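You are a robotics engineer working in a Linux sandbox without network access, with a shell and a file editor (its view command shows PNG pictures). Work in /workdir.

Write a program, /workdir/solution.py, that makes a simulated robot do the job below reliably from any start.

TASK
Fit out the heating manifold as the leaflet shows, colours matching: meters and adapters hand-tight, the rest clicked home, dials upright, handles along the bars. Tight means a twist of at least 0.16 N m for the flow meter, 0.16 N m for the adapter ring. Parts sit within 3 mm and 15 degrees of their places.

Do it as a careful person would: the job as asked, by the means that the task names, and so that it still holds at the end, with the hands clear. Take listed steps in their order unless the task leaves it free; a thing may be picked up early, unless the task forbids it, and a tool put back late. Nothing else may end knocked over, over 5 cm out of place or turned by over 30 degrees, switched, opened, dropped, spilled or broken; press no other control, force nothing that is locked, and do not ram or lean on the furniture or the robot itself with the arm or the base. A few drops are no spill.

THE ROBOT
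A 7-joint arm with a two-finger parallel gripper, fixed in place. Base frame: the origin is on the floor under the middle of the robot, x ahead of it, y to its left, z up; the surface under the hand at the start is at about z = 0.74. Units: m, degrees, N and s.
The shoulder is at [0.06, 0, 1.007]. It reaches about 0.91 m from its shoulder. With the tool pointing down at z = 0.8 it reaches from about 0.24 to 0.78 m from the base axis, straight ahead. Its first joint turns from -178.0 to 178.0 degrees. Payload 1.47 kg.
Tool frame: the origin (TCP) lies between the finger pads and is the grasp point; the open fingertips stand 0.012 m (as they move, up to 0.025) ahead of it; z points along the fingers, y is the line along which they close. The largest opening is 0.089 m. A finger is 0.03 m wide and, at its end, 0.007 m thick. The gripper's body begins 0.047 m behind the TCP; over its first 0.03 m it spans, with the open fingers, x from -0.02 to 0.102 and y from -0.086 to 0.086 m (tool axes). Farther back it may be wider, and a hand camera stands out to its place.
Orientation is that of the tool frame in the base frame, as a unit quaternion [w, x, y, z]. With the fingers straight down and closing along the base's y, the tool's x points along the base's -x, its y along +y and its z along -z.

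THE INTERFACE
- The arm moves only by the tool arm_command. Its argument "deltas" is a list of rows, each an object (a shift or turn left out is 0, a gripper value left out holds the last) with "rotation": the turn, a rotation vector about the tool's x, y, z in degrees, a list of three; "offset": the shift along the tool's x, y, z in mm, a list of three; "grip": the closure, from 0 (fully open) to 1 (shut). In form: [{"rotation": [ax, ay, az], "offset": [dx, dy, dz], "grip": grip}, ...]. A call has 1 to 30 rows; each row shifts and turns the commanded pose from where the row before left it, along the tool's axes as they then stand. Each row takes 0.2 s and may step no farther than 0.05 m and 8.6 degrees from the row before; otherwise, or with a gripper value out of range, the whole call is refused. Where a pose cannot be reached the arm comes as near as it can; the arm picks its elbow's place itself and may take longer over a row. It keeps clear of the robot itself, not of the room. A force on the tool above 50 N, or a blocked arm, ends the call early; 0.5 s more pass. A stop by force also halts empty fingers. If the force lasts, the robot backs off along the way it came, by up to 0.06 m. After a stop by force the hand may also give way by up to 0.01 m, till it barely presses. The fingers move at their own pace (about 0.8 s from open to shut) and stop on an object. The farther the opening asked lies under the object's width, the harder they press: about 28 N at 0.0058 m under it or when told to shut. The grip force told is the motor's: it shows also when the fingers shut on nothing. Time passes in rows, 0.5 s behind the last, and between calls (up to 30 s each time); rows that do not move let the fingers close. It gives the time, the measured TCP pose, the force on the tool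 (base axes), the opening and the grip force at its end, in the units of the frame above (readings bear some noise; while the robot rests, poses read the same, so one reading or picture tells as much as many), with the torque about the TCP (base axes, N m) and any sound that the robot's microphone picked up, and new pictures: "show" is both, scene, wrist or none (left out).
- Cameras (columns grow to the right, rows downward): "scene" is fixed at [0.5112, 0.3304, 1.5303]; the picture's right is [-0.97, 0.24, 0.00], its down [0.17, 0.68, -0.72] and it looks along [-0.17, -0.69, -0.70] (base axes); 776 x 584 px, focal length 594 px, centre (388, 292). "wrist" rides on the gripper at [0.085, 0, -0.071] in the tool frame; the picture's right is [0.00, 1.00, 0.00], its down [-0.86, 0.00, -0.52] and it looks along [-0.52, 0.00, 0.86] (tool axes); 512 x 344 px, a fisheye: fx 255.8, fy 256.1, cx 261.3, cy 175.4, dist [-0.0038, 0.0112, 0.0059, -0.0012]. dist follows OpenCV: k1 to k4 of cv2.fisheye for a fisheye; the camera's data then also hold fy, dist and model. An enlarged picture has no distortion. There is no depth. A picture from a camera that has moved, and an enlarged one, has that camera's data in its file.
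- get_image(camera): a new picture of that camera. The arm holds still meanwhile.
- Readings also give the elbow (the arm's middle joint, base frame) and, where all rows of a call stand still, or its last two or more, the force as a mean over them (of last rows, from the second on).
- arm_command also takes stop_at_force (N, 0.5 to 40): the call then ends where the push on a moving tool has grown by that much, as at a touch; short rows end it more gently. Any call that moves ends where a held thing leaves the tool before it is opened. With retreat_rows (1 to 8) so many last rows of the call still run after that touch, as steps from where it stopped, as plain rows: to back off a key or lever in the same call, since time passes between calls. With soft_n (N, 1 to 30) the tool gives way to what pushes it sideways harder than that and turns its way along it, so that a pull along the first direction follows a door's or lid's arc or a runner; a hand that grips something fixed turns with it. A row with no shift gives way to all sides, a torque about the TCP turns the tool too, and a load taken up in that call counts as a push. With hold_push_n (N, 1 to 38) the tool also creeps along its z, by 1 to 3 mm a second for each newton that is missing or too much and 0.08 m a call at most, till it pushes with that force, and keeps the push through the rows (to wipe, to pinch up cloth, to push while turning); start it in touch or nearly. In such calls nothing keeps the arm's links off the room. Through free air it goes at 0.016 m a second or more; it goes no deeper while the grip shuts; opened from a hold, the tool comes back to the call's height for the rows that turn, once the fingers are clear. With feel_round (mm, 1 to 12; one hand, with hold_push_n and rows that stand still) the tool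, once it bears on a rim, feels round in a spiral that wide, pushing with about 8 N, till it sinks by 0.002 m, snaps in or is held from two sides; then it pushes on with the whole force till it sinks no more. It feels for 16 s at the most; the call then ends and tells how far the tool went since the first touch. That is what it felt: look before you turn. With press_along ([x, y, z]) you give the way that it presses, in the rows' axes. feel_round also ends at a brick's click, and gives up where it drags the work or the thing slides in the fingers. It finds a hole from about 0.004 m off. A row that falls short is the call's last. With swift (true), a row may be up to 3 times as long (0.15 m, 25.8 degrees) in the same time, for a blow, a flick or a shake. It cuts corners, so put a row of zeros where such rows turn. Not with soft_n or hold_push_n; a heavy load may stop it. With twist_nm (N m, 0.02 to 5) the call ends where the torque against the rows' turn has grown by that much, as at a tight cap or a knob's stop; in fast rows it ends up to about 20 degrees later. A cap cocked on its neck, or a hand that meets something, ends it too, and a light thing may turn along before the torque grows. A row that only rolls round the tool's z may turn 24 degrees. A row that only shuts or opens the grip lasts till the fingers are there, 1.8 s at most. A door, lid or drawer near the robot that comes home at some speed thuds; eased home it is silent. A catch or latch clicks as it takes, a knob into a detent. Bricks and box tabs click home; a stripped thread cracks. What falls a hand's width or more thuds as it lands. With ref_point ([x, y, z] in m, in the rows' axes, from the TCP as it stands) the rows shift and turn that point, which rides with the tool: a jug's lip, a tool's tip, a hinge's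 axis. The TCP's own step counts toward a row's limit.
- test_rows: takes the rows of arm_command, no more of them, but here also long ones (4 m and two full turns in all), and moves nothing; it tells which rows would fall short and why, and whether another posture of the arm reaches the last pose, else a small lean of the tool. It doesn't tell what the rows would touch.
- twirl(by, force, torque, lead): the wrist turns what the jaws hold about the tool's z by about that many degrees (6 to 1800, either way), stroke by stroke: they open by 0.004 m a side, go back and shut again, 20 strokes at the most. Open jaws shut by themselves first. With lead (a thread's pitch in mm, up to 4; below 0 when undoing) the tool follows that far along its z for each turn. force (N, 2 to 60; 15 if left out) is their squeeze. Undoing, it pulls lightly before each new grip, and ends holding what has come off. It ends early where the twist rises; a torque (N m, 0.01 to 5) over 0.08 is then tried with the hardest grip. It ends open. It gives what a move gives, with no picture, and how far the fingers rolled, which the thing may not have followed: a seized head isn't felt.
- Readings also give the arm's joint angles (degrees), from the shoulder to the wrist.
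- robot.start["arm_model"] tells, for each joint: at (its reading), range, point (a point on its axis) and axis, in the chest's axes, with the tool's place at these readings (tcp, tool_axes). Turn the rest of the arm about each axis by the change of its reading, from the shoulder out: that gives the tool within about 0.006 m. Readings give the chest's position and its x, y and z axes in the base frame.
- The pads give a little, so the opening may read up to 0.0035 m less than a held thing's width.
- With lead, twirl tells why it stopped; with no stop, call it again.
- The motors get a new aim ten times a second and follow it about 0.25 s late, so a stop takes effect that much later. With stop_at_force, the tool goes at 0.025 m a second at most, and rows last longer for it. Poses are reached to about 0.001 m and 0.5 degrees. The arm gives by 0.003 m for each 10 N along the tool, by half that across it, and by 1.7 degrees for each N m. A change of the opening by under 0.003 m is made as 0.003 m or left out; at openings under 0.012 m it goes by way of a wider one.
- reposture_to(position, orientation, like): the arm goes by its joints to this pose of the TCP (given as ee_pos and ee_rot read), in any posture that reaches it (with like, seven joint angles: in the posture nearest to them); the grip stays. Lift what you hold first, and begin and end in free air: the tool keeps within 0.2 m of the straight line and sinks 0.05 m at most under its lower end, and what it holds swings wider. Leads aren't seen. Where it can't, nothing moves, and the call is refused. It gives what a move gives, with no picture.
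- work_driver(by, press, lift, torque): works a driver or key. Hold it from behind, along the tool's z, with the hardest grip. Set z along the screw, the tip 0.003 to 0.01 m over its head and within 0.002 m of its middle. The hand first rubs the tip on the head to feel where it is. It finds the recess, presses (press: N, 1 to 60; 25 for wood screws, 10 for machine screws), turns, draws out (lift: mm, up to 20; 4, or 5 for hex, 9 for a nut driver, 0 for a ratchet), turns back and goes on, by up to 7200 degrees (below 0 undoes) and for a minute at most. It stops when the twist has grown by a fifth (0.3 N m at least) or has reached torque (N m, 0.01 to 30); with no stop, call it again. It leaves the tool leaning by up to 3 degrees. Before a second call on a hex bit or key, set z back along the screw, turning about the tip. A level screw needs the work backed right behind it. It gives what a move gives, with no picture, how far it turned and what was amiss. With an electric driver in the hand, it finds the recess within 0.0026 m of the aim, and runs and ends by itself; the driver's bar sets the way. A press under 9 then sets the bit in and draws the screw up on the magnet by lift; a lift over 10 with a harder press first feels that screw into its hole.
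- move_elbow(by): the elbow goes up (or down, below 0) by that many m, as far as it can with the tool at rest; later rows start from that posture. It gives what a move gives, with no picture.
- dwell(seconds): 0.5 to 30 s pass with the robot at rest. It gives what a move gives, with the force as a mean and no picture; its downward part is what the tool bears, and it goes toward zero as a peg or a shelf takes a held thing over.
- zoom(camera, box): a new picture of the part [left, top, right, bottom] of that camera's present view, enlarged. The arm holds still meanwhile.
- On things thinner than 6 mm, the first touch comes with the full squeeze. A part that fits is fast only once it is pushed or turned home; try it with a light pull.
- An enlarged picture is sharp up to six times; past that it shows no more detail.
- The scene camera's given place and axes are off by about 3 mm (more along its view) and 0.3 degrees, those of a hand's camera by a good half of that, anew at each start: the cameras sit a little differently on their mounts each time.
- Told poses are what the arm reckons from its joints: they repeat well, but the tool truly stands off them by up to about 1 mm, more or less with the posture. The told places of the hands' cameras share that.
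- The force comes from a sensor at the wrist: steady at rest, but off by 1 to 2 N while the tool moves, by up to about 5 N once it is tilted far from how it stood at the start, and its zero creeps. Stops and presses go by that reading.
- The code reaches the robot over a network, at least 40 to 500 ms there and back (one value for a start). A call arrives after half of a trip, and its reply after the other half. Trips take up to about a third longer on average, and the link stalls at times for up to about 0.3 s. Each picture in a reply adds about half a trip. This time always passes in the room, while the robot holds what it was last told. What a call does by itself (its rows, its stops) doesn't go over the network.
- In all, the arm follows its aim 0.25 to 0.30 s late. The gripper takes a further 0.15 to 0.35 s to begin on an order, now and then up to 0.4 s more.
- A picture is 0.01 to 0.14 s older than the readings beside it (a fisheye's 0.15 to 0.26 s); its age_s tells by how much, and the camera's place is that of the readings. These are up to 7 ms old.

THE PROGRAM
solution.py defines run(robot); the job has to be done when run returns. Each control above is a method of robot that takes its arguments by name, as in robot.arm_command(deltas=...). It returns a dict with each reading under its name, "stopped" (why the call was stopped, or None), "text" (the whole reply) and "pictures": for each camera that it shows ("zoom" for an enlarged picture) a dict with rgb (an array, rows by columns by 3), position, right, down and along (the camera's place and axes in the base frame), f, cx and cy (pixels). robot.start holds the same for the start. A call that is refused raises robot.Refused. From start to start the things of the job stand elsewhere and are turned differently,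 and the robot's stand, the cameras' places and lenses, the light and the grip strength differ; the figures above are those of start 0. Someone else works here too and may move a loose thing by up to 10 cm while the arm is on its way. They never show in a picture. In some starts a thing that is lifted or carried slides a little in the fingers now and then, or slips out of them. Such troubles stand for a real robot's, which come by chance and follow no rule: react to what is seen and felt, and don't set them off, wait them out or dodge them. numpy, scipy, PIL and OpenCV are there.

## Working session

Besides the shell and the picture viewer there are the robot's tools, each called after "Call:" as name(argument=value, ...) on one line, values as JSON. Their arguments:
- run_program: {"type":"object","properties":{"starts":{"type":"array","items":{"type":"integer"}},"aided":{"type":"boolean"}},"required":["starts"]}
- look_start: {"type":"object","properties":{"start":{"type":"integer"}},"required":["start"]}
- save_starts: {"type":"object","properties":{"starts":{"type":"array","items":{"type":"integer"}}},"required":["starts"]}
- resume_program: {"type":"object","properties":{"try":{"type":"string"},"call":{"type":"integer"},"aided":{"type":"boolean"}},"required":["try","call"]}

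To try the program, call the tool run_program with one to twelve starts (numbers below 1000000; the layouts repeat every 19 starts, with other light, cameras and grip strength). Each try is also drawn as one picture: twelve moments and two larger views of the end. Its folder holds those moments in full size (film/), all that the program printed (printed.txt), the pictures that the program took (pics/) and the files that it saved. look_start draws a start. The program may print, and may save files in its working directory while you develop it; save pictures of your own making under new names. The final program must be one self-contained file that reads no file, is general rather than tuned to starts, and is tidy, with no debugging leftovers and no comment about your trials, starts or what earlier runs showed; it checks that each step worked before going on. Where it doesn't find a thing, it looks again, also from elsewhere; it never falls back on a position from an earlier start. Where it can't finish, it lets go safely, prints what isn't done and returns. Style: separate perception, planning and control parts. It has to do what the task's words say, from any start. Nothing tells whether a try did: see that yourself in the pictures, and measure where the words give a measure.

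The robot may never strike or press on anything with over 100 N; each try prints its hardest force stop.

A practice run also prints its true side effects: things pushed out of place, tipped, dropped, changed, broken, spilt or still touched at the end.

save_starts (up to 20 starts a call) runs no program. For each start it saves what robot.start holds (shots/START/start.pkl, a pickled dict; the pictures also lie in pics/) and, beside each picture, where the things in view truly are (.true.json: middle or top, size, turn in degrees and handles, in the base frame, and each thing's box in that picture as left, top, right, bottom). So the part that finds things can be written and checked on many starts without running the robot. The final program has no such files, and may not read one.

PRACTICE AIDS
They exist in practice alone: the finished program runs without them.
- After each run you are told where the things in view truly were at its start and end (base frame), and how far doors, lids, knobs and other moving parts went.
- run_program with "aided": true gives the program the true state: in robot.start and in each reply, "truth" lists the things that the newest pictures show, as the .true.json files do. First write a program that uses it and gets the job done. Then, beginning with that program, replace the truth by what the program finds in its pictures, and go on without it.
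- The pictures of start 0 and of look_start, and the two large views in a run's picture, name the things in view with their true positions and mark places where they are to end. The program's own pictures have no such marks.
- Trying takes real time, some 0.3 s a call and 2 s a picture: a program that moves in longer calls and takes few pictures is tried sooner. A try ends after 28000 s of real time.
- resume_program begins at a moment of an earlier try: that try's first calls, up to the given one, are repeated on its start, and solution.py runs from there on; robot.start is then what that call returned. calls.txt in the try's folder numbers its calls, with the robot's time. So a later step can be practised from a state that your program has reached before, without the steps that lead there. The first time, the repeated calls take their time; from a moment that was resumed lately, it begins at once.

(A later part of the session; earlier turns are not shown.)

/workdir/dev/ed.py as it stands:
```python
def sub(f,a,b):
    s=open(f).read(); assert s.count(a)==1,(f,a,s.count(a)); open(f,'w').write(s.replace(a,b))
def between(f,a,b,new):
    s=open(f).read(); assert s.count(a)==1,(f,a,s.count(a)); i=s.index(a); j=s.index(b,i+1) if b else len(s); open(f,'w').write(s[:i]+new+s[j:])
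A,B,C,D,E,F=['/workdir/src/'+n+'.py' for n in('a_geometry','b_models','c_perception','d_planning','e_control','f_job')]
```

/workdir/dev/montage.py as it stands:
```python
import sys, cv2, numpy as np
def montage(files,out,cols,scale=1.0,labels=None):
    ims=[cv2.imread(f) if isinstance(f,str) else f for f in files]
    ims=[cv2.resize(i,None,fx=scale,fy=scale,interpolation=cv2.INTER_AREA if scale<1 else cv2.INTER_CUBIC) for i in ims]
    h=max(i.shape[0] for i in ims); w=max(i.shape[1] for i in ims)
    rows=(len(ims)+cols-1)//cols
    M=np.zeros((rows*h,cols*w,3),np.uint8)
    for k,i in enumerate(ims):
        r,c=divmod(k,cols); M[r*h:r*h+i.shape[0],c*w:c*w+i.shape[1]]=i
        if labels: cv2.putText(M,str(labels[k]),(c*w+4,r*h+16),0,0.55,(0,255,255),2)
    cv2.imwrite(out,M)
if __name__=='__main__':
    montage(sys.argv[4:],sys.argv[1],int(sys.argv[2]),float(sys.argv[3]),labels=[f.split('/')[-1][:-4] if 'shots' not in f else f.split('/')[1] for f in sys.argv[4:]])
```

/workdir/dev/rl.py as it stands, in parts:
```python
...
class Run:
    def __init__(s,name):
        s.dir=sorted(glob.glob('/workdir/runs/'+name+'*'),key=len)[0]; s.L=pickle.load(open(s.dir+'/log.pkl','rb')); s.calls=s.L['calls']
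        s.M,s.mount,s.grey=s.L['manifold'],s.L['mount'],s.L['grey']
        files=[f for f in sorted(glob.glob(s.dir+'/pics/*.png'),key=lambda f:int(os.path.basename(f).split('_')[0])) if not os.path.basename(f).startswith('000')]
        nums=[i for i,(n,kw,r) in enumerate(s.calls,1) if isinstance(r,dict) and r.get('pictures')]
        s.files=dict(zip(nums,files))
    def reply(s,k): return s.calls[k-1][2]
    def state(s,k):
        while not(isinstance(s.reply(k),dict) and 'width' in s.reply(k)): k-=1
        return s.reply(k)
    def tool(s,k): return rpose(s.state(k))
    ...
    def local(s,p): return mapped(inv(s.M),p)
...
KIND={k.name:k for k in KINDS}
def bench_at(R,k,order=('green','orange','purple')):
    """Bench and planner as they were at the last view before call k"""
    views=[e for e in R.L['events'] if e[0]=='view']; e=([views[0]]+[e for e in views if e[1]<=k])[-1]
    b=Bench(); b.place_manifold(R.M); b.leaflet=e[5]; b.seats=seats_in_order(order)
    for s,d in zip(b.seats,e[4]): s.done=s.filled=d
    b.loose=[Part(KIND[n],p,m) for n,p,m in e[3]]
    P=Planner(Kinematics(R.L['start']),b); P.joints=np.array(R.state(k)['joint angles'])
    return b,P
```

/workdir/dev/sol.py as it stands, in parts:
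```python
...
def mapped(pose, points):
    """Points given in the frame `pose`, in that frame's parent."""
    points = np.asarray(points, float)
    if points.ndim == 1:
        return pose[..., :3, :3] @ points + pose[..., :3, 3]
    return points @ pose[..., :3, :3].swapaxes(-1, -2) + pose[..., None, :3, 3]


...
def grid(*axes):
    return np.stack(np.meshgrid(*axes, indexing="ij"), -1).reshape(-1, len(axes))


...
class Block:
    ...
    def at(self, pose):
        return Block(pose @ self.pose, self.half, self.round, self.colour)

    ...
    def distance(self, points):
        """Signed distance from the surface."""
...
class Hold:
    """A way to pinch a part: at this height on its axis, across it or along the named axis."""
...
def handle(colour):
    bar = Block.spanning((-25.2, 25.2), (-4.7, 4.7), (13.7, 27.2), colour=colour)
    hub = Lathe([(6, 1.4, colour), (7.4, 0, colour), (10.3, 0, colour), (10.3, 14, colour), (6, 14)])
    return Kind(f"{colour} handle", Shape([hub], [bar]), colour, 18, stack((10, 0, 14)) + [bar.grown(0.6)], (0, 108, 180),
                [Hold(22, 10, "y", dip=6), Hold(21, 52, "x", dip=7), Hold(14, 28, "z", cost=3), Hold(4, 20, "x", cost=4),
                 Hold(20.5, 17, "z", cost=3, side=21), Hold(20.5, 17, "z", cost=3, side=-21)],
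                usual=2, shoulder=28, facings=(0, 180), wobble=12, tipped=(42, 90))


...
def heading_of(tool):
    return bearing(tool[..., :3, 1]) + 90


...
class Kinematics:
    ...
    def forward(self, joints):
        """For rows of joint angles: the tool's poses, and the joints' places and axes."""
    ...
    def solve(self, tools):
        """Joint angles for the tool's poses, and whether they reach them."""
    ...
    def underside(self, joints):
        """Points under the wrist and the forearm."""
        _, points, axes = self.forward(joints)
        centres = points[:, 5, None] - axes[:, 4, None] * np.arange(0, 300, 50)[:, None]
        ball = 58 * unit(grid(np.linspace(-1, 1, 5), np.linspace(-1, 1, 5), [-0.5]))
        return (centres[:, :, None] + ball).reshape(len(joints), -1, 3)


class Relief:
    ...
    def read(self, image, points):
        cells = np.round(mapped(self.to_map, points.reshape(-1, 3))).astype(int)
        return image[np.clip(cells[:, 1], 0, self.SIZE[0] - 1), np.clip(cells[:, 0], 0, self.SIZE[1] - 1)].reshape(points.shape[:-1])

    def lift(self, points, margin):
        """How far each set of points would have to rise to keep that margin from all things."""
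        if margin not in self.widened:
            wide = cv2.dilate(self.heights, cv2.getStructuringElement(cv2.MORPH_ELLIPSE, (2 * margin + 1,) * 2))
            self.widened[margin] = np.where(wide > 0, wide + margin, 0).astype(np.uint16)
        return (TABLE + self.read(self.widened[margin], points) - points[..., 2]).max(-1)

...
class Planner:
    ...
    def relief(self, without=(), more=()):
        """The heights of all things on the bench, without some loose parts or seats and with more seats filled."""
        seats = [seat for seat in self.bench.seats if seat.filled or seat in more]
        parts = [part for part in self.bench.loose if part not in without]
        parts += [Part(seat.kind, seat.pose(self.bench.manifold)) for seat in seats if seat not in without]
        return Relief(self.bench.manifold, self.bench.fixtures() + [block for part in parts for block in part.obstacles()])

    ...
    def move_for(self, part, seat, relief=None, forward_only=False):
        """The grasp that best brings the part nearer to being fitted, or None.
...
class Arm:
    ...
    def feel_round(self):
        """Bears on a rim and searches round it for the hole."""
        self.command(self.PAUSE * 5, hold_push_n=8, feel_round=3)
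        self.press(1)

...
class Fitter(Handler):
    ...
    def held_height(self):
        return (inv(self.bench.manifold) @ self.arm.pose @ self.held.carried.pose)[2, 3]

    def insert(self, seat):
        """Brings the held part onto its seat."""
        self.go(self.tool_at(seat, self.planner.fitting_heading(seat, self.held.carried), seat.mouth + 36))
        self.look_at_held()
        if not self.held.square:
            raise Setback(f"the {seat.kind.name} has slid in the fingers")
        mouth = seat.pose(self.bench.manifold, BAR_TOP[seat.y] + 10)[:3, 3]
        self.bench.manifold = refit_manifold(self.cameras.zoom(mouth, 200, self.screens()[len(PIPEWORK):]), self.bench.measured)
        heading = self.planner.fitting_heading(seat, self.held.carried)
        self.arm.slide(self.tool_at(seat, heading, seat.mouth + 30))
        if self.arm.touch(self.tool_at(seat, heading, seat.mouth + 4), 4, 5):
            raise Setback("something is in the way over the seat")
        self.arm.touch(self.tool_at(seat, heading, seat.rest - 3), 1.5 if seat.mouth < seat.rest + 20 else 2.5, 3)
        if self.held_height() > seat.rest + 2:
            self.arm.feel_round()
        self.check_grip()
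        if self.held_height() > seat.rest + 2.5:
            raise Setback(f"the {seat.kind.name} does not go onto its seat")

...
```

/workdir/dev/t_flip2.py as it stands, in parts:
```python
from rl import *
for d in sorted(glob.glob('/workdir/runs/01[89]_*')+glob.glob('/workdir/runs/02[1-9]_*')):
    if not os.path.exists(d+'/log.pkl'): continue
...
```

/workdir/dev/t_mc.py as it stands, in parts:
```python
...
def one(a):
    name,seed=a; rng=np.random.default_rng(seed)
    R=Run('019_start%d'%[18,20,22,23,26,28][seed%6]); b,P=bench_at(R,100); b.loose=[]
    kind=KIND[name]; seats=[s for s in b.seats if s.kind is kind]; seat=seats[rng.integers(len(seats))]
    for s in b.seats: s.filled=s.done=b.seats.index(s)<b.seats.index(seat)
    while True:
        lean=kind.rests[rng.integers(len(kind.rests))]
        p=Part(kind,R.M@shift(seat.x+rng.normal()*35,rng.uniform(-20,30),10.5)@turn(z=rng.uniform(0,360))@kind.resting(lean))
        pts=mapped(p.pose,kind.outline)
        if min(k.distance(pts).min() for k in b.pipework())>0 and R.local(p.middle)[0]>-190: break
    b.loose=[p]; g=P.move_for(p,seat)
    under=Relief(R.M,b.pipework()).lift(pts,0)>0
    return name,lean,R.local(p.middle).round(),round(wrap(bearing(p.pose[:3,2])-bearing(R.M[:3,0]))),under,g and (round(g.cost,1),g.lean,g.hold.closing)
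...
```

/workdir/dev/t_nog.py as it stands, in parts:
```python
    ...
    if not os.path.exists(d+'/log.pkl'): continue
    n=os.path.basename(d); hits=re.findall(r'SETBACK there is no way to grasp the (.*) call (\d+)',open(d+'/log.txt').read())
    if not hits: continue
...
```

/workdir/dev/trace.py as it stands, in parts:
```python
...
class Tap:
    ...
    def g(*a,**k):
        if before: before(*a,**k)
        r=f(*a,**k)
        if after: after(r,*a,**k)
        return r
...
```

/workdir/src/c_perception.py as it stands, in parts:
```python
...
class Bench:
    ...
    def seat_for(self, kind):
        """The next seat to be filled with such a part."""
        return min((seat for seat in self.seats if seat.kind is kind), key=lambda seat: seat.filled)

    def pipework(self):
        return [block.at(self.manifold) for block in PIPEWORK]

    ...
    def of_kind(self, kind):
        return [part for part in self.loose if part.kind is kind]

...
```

```bash
cd /workdir/dev; export OMP_NUM_THREADS=1; grep -h "blocked" ../runs/0[12][0-9]_*/log.txt | sed 's/.*ROW [0-9]*: //' | sort | uniq -c; grep -l "blocked" ../runs/0[12][0-9]_*/log.txt | cut -d/ -f3 | tr '\n' ' '; python3 - <<'E'
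from rl import *
import re
for d in sorted(glob.glob('/workdir/runs/01[789]_*')+glob.glob('/workdir/runs/02[1-9]_*')):
    if not os.path.exists(d+'/log.pkl'): continue
    for k in re.findall(r'#(\d+) .*blocked',open(d+'/log.txt').read()):
        k=int(k); n=os.path.basename(d); R=Run(n); b,P=bench_at(R,k); K=P.kinematics
        j=np.array([R.state(k)['joint angles']]); plan=K.solve(R.tool(k)[None])[0]
        _,pts,axes=K.forward(j); print(n,k,j[0],'plan',plan[0],'lift %.0f plan %.0f'%(P.relief().lift(K.underside(j),0)[0],P.relief().lift(K.underside(plan),0)[0]),R.reply(k)['stopped'][:60])
        print('  joints',R.local(pts[0,3:]).round().tolist())
        for s in np.arange(-50,300,50):
            c=pts[0,5]-axes[0,4]*s; print('   ',s,R.local(c).round(),'%.0f'%min(q.distance(c[None])[0] for q in b.pipework()+[q.at(p.pose) for p in b.fitted for q in p.kind.hull]),end='')
        print()
E
```

```text
      1    #816 t1639  stop_=5 n=21 [-56.8 162.8  51.9] F [-0.4  1.1  1. ] Mz -0.08 w67.7 j7 -118  stopped in row 21: the arm was blocked (forearm on something outside); the commanded pose is now the measured 
      1    #827 t1665  stop_=5 n=21 [-61.5 153.8  50.4] F [-0.6  1.2  1. ] Mz -0.1 w67.7 j7 -116  stopped in row 17: the arm was blocked (forearm on something outside); the commanded pose is now the measured 
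      1    #829 t1674  stop_=5 n=20 [-59.3 162.1  50.4] F [-2.2  1.8 -1.2] Mz -0.25 w68.0 j7 -119  stopped in row 20: the arm was blocked (forearm on something outside); the commanded pose is now the measured 
      1    #843 t1704  stop_=5 n=20 [-60.3 160.1  50.3] F [-1.8  1.5 -0.8] Mz -0.21 w68.0 j7 -119  stopped in row 20: the arm was blocked (forearm on something outside); the commanded pose is now the measured 
018_start15 022_start53 018_start15 816 [ -24.3   72.7   16.1   45.9   40.    78.1 -117.5] plan [ -18.8   72.2    2.2   44.8   52.7   82.2 -120.5] lift -45 plan -44 stopped in row 21: the arm was blocked (forearm on something
  joints [[28.0, -258.0, 306.0], [117.0, 70.0, 218.0], [117.0, 70.0, 218.0], [65.0, 147.0, 137.0]]
    -50 [126. 114. 195.] 80    0 [117.  70. 218.] 77    50 [109.  26. 240.] 99    100 [100. -18. 263.] 131    150 [ 91. -61. 285.] 170    200 [  82. -105.  308.] 203    250 [  73. -149.  331.] 237
018_start15 827 [ -24.1   71.8   15.    47.6   40.8   79.4 -116.4] plan [ -18.8   71.3    2.1   46.6   52.5   83.2 -119.2] lift -44 plan -45 stopped in row 17: the arm was blocked (forearm on something
  joints [[28.0, -259.0, 311.0], [117.0, 68.0, 217.0], [117.0, 68.0, 217.0], [62.0, 141.0, 134.0]]
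    -50 [126. 111. 193.] 77    0 [117.  68. 217.] 76    50 [108.  25. 240.] 99    100 [ 99. -19. 263.] 131    150 [ 90. -62. 287.] 171    200 [  81. -105.  310.] 205    250 [  72. -149.  333.] 239
022_start53 829 [ -19.5   73.6    4.4   42.6   50.3   82.5 -119. ] plan [ -18.7   73.7    2.2   42.2   52.2   83.3 -119.4] lift -41 plan -42 stopped in row 20: the arm was blocked (forearm on something
  joints [[15.0, -253.0, 300.0], [116.0, 73.0, 218.0], [116.0, 73.0, 218.0], [63.0, 148.0, 135.0]]
    -50 [128. 116. 196.] 82    0 [116.  73. 218.] 79    50 [103.  30. 240.] 97    100 [ 91. -13. 262.] 126    150 [ 78. -56. 284.] 165    200 [  66. -100.  306.] 200    250 [  54. -143.  328.] 232
022_start53 843 [ -19.5   73.4    4.5   43.    50.2   82.7 -119. ] plan [ -18.7   73.3    2.2   42.9   52.3   83.4 -119.5] lift -41 plan -42 stopped in row 20: the arm was blocked (forearm on something
  joints [[15.0, -254.0, 301.0], [115.0, 73.0, 218.0], [115.0, 73.0, 218.0], [62.0, 147.0, 135.0]]
    -50 [127. 116. 196.] 82    0 [115.  73. 218.] 79    50 [103.  30. 240.] 97    100 [ 90. -13. 262.] 126    150 [ 78. -57. 285.] 165    200 [  66. -100.  307.] 200    250 [  54. -143.  329.] 233
```

View /workdir/runs/022_start53/film.png

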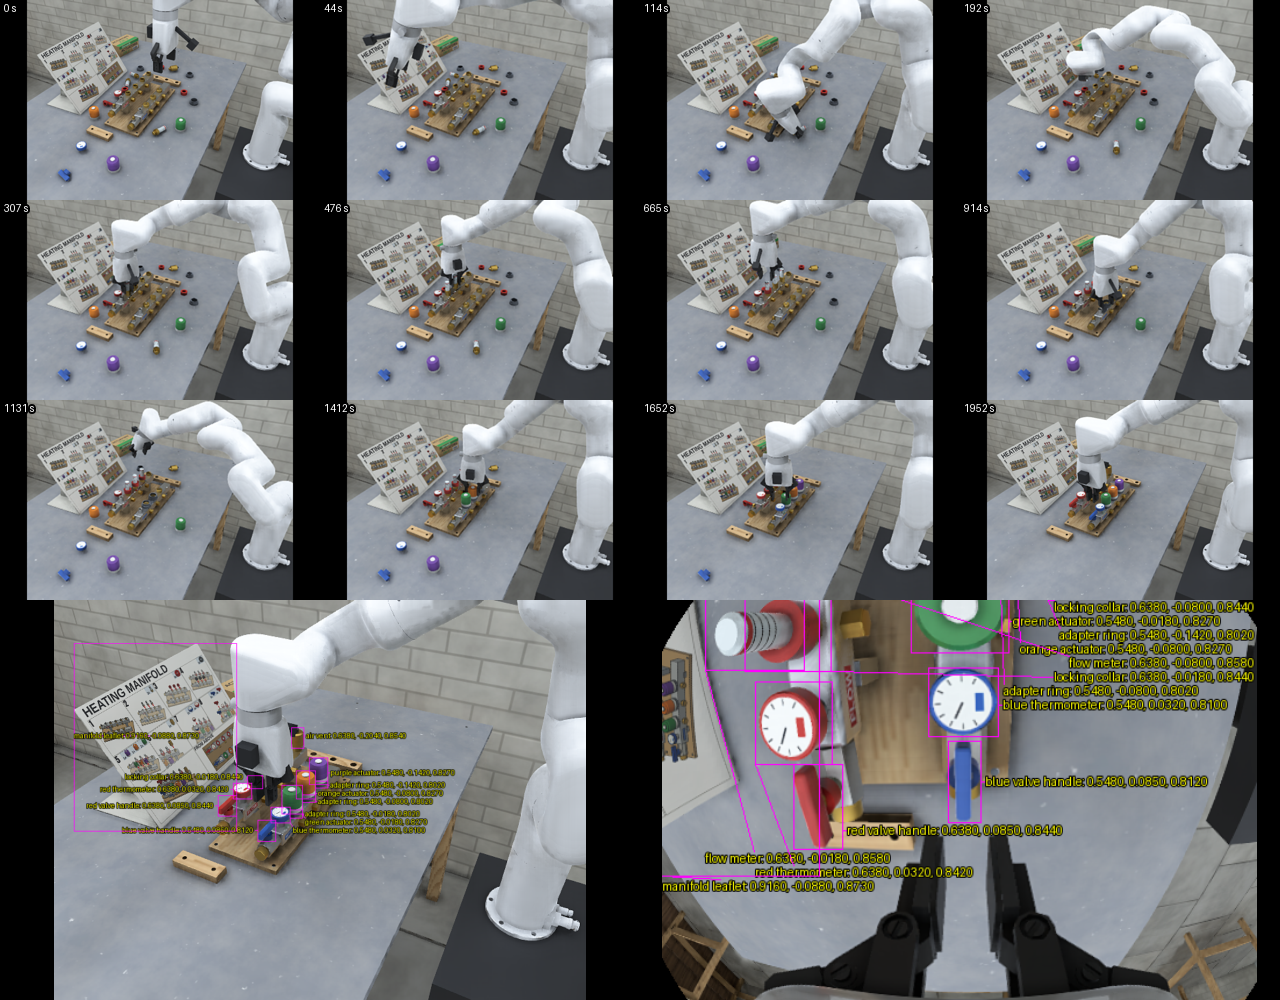

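```bash
cd /workdir/dev; export OMP_NUM_THREADS=1; python3 - <<'E'
from rl import *
for n,k in (('018_start15',816),('018_start15',827),('022_start53',829)):
    R=Run(n); b,P=bench_at(R,k); K=P.kinematics
    j=np.array([R.state(k)['joint angles']]); _,pts,axes=K.forward(j); a4,a5=axes[0,4],axes[0,5]; Fr=np.array([a4,a5,np.cross(a4,a5)])
    print(n,k,'forearm axis',a4@R.M[:3,:3],'j6 axis',a5@R.M[:3,:3],'elbow',R.local(1000*np.array(R.state(k)['elbow'])),R.local(pts[0,3]))
    for nm,p in (('vent',[124,45,143]),('meter62',[62,45,150]),('meter0',[0,45,150])): print('   ',nm,Fr@(mapped(R.M,p)-pts[0,5]))
E
python3 - <<'E'
import cv2
im=cv2.imread('/workdir/runs/022_start53/film/'+sorted(__import__('os').listdir('/workdir/runs/022_start53/film'))[3]); print(im.shape)
import glob
fs=sorted(glob.glob('/workdir/runs/022_start53/film/*.png')); print(fs[:14])
E
```

```text
018_start15 816 forearm axis [ 0.2  0.9 -0.5] j6 axis [-0.5  0.5  0.8] elbow [  28.1 -257.3  306.2] [  28.  -258.   306.2]
    vent [ 13.1 -70.9 -32. ]
    meter62 [ -1.  -37.4 -82.8]
    meter0 [ -11.9   -9.2 -136.9]
018_start15 827 forearm axis [ 0.2  0.9 -0.5] j6 axis [-0.5  0.5  0.7] elbow [  27.9 -258.6  310.9] [  27.7 -258.5  310.6]
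    vent [ 15.8 -69.2 -30.9]
    meter62 [  1.5 -35.7 -81.6]
    meter0 [  -9.5   -7.5 -135.7]
022_start53 829 forearm axis [ 0.2  0.9 -0.4] j6 axis [-0.5  0.5  0.7] elbow [  15.5 -253.8  299.1] [  15.3 -253.5  299.5]
    vent [ 11.  -73.4 -32. ]
    meter62 [ -7.5 -40.2 -81.6]
    meter0 [ -22.8  -12.2 -134.7]
(400, 640, 3)
['/workdir/runs/022_start53/film/00_0s.png', '/workdir/runs/022_start53/film/01_44s.png', '/workdir/runs/022_start53/film/02_114s.png', '/workdir/runs/022_start53/film/03_192s.png', '/workdir/runs/022_start53/film/04_307s.png', '/workdir/runs/022_start53/film/05_476s.png', '/workdir/runs/022_start53/film/06_665s.png', '/workdir/runs/022_start53/film/07_914s.png', '/workdir/runs/022_start53/film/08_1131s.png', '/workdir/runs/022_start53/film/09_1412s.png', '/workdir/runs/022_start53/film/10_1652s.png', '/workdir/runs/022_start53/film/11_1952s.png']
```

```bash
cd /workdir/dev; export OMP_NUM_THREADS=1; python3 - <<'E'
from ed import *
sub(D,'''        """Points under the wrist and the forearm."""
        _, points, axes = self.forward(joints)
        centres = points[:, 5, None] - axes[:, 4, None] * np.arange(0, 300, 50)[:, None]
''','''        """Points under the wrist, its housing and the forearm."""
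        _, points, axes = self.forward(joints)
        offsets = np.concatenate([grid(np.arange(0, 300, 50), [0]), grid([0, 50, 100], [45])])
        centres = points[:, 5, None] - offsets @ axes[:, 4:6]
''')
sub(B,'Hold(14, 28, "z", cost=3)','Hold(14, 30, "z", cost=3)')
sub(F,'''        if self.held_height() > seat.rest + 2:
            self.arm.feel_round()
''','''        for _ in range(2):
            if self.held_height() > seat.rest + 2:
                self.arm.feel_round()
''')
E
python3 -c "import build"; python3 - <<'E'
from rl import *
for n,k in (('018_start15',816),('022_start53',829)):
    R=Run(n); b,P=bench_at(R,k); K=P.kinematics
    j=np.array([R.state(k)['joint angles']]); print(P.relief().lift(K.underside(j),0),P.relief().lift(K.underside(j),9))
    p=b.of_kind(KIND['red handle'])[0]; g=P.move_for(p,b.seat_for(p.kind)); print(g.cost,g.hold,g.lean,heading_of(inv(R.M)@g.tool),np.degrees(np.arcsin(g.tool[2,0])))
E
sed -i 's/lean=kind.rests\[rng.integers(len(kind.rests))\]/atts=[a for a,_ in kind.attitudes()]; att=atts[rng.integers(len(atts))]; lean=round(lean_of(att))/; s/@kind.resting(lean))/@att)/' t_mc.py; time python3 t_mc.py
```

```text
[10.3] [27.3]
13.720259911005778 Hold(height=21, width=52, closing='x', dip=7, cost=0.0, side=0.0, skew=0.0) 108 174.40257018223696 0.0
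[8.8] [25.8]
13.740862735268072 Hold(height=21, width=52, closing='x', dip=7, cost=0.0, side=0.0, skew=0.0) 108 174.60263907300447 0.0
Still running in the background as job /tmp/bash_jobs.1000/3e42d1993eb9 (pid 11270).
```

```bash
cd /workdir; cat /tmp/bash_jobs.1000/3e42d1993eb9/stdout | tail -30; cat /tmp/bash_jobs.1000/3e42d1993eb9/rc 2>/dev/null; ps aux | grep python | head; cat dev/build.py; wc -l src/*.py; ls runs | tail -5
```

```text
[10.3] [27.3]
13.720259911005778 Hold(height=21, width=52, closing='x', dip=7, cost=0.0, side=0.0, skew=0.0) 108 174.40257018223696 0.0
[8.8] [25.8]
13.740862735268072 Hold(height=21, width=52, closing='x', dip=7, cost=0.0, side=0.0, skew=0.0) 108 174.60263907300447 0.0
agent    11410  0.0  0.0   4320  2676 ?        S    16:24   0:00 grep python
import glob,sys
def source(): return ''.join(open(f).read() for f in sorted(glob.glob('/workdir/src/*.py'))).rstrip()+'\n'
open('/workdir/dev/sol.py','w').write(source())
if __name__=='__main__':
    open('/workdir/solution.py','w').write(source()+''.join('\n\n'+open(f).read() for f in sys.argv[1:]))
   281 src/a_geometry.py
   262 src/b_models.py
   627 src/c_perception.py
   512 src/d_planning.py
   122 src/e_control.py
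   541 src/f_job.py
  2345 total
022_start57
022_start58
022_start59
022_start60
022_start61
```

```bash
cd /workdir; kill -- -$(cat /tmp/bash_jobs.1000/3e42d1993eb9/pid); sleep 1; export OMP_NUM_THREADS=1; cat dev/smoke.py; cat dev/trace.py; cd dev; python3 -c "import build"; cd ..; time python3 dev/smoke.py 2>&1 | tail -20
```

```text
# replays a logged run's first replies through solution.py to catch plain errors
import sys,os,importlib.util; sys.path.insert(0,'/workdir/dev')
import rl,numpy as np,glob
R=rl.Run(sys.argv[1] if len(sys.argv)>1 else '019_start20'); os.chdir('/tmp')
spec=importlib.util.spec_from_file_location('S','/workdir/solution.py'); S=importlib.util.module_from_spec(spec); sys.modules['S']=S; spec.loader.exec_module(S)
class Stop(BaseException): pass
class Robot:
    class Refused(Exception): pass
    def __init__(s):
        s.start=dict(R.L['start']); s.K=S.Kinematics(s.start); s.pose=rl.rpose(s.start); s.w=0.0889; s.n=0; s.pics=list(R.files)
    def reply(s):
        j,_=s.K.solve(s.pose[None]); q=np.roll(S.Rotation.from_matrix(s.pose[:3,:3]).as_quat(),1)
        return {'time':s.n,'ee_pos':list(s.pose[:3,3]/1000),'ee_rot':list(q),'joint angles':list(j[0]),'width':s.w,'moment':[0,0,0],'wrist_force':[0,0,0],'stopped':None}
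    def arm_command(s,deltas,**k):
        s.n+=1
        if s.n>int(sys.argv[2] if len(sys.argv)>2 else 48): raise Stop
        for d in deltas:
            s.pose=s.pose@S.motion(list(d['offset'])+list(d['rotation']))
            if 'grip' in d: s.w=0.089*(1-d['grip'])
        return s.reply()
    def reposture_to(s,**k): return s.reply()
    def pic(s,name): return {'pictures':{name:rl.load(R.files[s.pics.pop(0)])}}
    def get_image(s,camera): return {**s.reply(),**s.pic(camera)}
    def zoom(s,**k): return s.pic('zoom')
try: S.run(Robot())
except Stop: print('smoke ok')
# ---- development only: logs every call and step to log.txt / log.pkl
import pickle, time, traceback
np.set_printoptions(precision=1, suppress=True, linewidth=220)
class Tap:
    def __init__(s, robot):
        s.r=robot; s.start=robot.start; s.Refused=robot.Refused; s.calls=[]; s.f=open('log.txt','w'); s.truth=[]; s.fit=None; s.t=0; s.events=[]; s.now=[]; s.turned=0; s._print=print
    def say(s,*a): print(*a,file=s.f,flush=True)
    def local(s,p):
        b=s.fit and s.fit.bench
        return mapped(inv(b.measured),np.array(p)*1000) if b and b.measured is not None else np.array(p)*1000
    def __getattr__(s,name):
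        def call(**kw):
            try: r=getattr(s.r,name)(**kw)
            except s.Refused as e:
                s.calls.append((name,kw,str(e))); s.say('   REFUSED',name,e); raise
            s.calls.append((name,kw,{k:({c:{a:b for a,b in p.items() if a!='rgb'} for c,p in v.items()} if k=='pictures' else v) for k,v in r.items() if k!='text'}))
            s.t=r.get('time',s.t)
            s.now=r.get('truth') or []
            if r.get('pictures'): s.truth=r.get('truth') or []
            o={k:v for k,v in kw.items() if k not in('deltas','like','position','orientation','camera')}
            if 'deltas' in kw:
                o['n']=len(kw['deltas'])
                if 'grip' in kw['deltas'][0]: o['g']=round(89*(1-kw['deltas'][0]['grip']))
            if name in('zoom','get_image'): s.say('   #%d'%len(s.calls),name)
            else: s.say('   #%d t%.0f'%(len(s.calls),s.t),name[:7] if name!='arm_command' else '',' '.join('%s=%s'%(k[:5],v) for k,v in o.items()),s.local(r['ee_pos']),'F',np.array(r.get('mean force') or r['wrist_force']),'Mz',r['moment'][2],'w%.1f'%(r['width']*1000),'j7 %.0f'%r['joint angles'][6],r.get('heard') or '',(r['stopped'] or '')[:110])
            return r
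        return call
    def true(s,part,truth=None):
        c=[t for t in truth or s.truth if t['name'].replace(' valve','')==part.kind.name]
        if not c: return ''
        t=min(c,key=lambda t:norm(np.array(t['centre'])*1000-part.middle))
        return 'TRUE-est %s tilt %s yaw %s(est %.0f)'%((np.array(t['centre'])*1000-part.middle)@s.fit.bench.manifold[:3,:3],t['tilt'],t['yaw'],bearing(part.pose[:3,0]))
def _hook(owner,name,after,before=None):
    get=(lambda: owner[name]) if isinstance(owner,dict) else (lambda: getattr(owner,name)); f=get()
    def g(*a,**k):
        if before: before(*a,**k)
        r=f(*a,**k)
        if after: after(r,*a,**k)
        return r
    owner.__setitem__(name,g) if isinstance(owner,dict) else setattr(owner,name,g)
def _install(T):
    G=globals(); P=lambda p:'%s %s lean %.0f m%.2f'%(p.kind.name,T.local(p.middle/1000),lean_of(p.pose),p.match)
    _hook(Scout,'__init__',lambda r,s,*a:setattr(T,'fit',s))
    _hook(Fitter,'fit',None,lambda s,seat:T.say('SEAT',seat,'call',len(T.calls),'t',T.t))
    _hook(G,'spot_manifold',lambda r,*a:T.say('SPOT %.2f'%r[1]))
    _hook(G,'calibrate',lambda r,*a:T.say('CAL',np.round(steps_of(r[0]),2).tolist(),np.round(steps_of(r[1]),2).tolist(),'%.2f'%r[2]))
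    _hook(Scout,'read_leaflet',lambda r,s:T.say('ORDER',r))
    _hook(Scout,'survey',lambda r,s,*a,**k:T.say('SURVEY',len(s.bench.loose),'call',len(T.calls),'\n      '+'\n      '.join(P(p) for p in s.bench.loose)))
    _hook(Scout,'sight',lambda r,s,p:T.say('  sight',P(r),'moved %.1f'%norm(r.middle-p.middle),T.true(r)))
    _hook(Bench,'take_in',lambda r,s,v:T.events.append(('view',len(T.calls),[(p.kind.name,p.pose,p.match) for p in r],[(p.kind.name,p.pose,p.match) for p in s.loose],[q.filled for q in s.seats],s.leaflet,T.fit.held and (T.fit.held.carried.kind.name,T.fit.held.carried.pose))))
    _hook(Handler,'take',lambda r,s,*a:T.say('  took',s.held.hold,'tilt %.0f'%np.degrees(np.arcsin(s.held.tool[2,0])),'lean',s.held.lean,'cost %.1f'%s.held.cost,'open',s.held.opening,'call',len(T.calls)))
    _hook(Planner,'hindrance',lambda r,s,p:r and T.say('  HINDRANCE',P(r),'for',P(p)))
    _hook(Planner,'to_be_shut_in',lambda r,s,p:r and T.say('  SHUT IN',P(r)))
    def ih(r,v,p,pinch,tag):
        q=r or p
        T.say('  inhand',tag if r else '',steps_of(inv(pinch)@q.pose@inv(p.pose)@pinch) if r else '','m%.2f'%q.match,'lean %.0f'%lean_of(q.pose),T.true(q),'call',len(T.calls))
        T.events.append(('inhand',len(T.calls),p.kind.name,p.pose,q.pose,pinch,T.fit.arm.opening,tag))
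    _hook(G,'as_pinched',lambda r,*a:ih(r,*a,'first'))
    _hook(G,'as_slid',lambda r,*a:ih(r,*a,'SLID'))
    Scout.look_at_held.__defaults__=(G['as_slid'],)
    _hook(G,'refit_manifold',lambda r,v,m,*a:T.say('   refit',steps_of(inv(m)@r)[:3]))
    _hook(Fitter,'insert',lambda r,s,seat:T.say('  inserted %.1f over rest'%(s.held_height()-seat.rest),T.true(Part(seat.kind,s.arm.pose@s.held.carried.pose),T.now)))
    _hook(Arm,'feel_round',None,lambda s:T.say('  FEEL at %.1f'%T.fit.held_height()))
    _hook(Fitter,'wind_back',lambda r,s,seat,a,b,t:setattr(T,'turned',t))
    _hook(Fitter,'tighten',lambda r,s:T.say('  tighten',r,'turned %.0f'%T.turned,'Mz',s.arm.twist))
    _hook(Fitter,'push',lambda r,s,seat,f,c,k:T.say('  push',f[0],'clicked' if s.arm.clicks>c else 'NO CLICK','%.0f N'%T.calls[-1][2].get('mean force',[0,0,0])[2]))
    _hook(Fitter,'inspect',lambda r,s,seat:T.say('  INSPECT',r and (P(r),T.true(r)),'call',len(T.calls)))
    _hook(Arm,'reposture',None,lambda s,p,j:T.events.append(('repo',len(T.calls)+1,p,j,s.joints)))
    _hook(Setback,'__init__',lambda r,s,*a:T.say('SETBACK',*a,'call',len(T.calls)))
_run=run
def run(robot):
    T=Tap(robot); _install(T); t0=time.time(); G=globals(); said=[]
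    G['print']=lambda *a,**k:(T._print(*a,**k) if k else said.append(' '.join(map(str,a))))
    try: _run(T)
    except Exception: traceback.print_exc(limit=-3); T.say(traceback.format_exc())
    finally:
        F=T.fit; G['print']=T._print
        pickle.dump(dict(calls=T.calls,events=T.events,start={k:v for k,v in T.start.items()},manifold=F.bench.measured,mount=F.cameras.mount,grey=F.cameras.grey),open('log.pkl','wb'))
        print('done %d/%d, setbacks %d, cpu %.0f s'%(sum(s.done for s in F.bench.seats),len(F.bench.seats),sum('again' in s for s in said),time.process_time()))
done 0/17, setbacks 2, cpu 71 s
smoke ok
real	1m11.666s
user	1m10.220s
sys	0m1.242s
```

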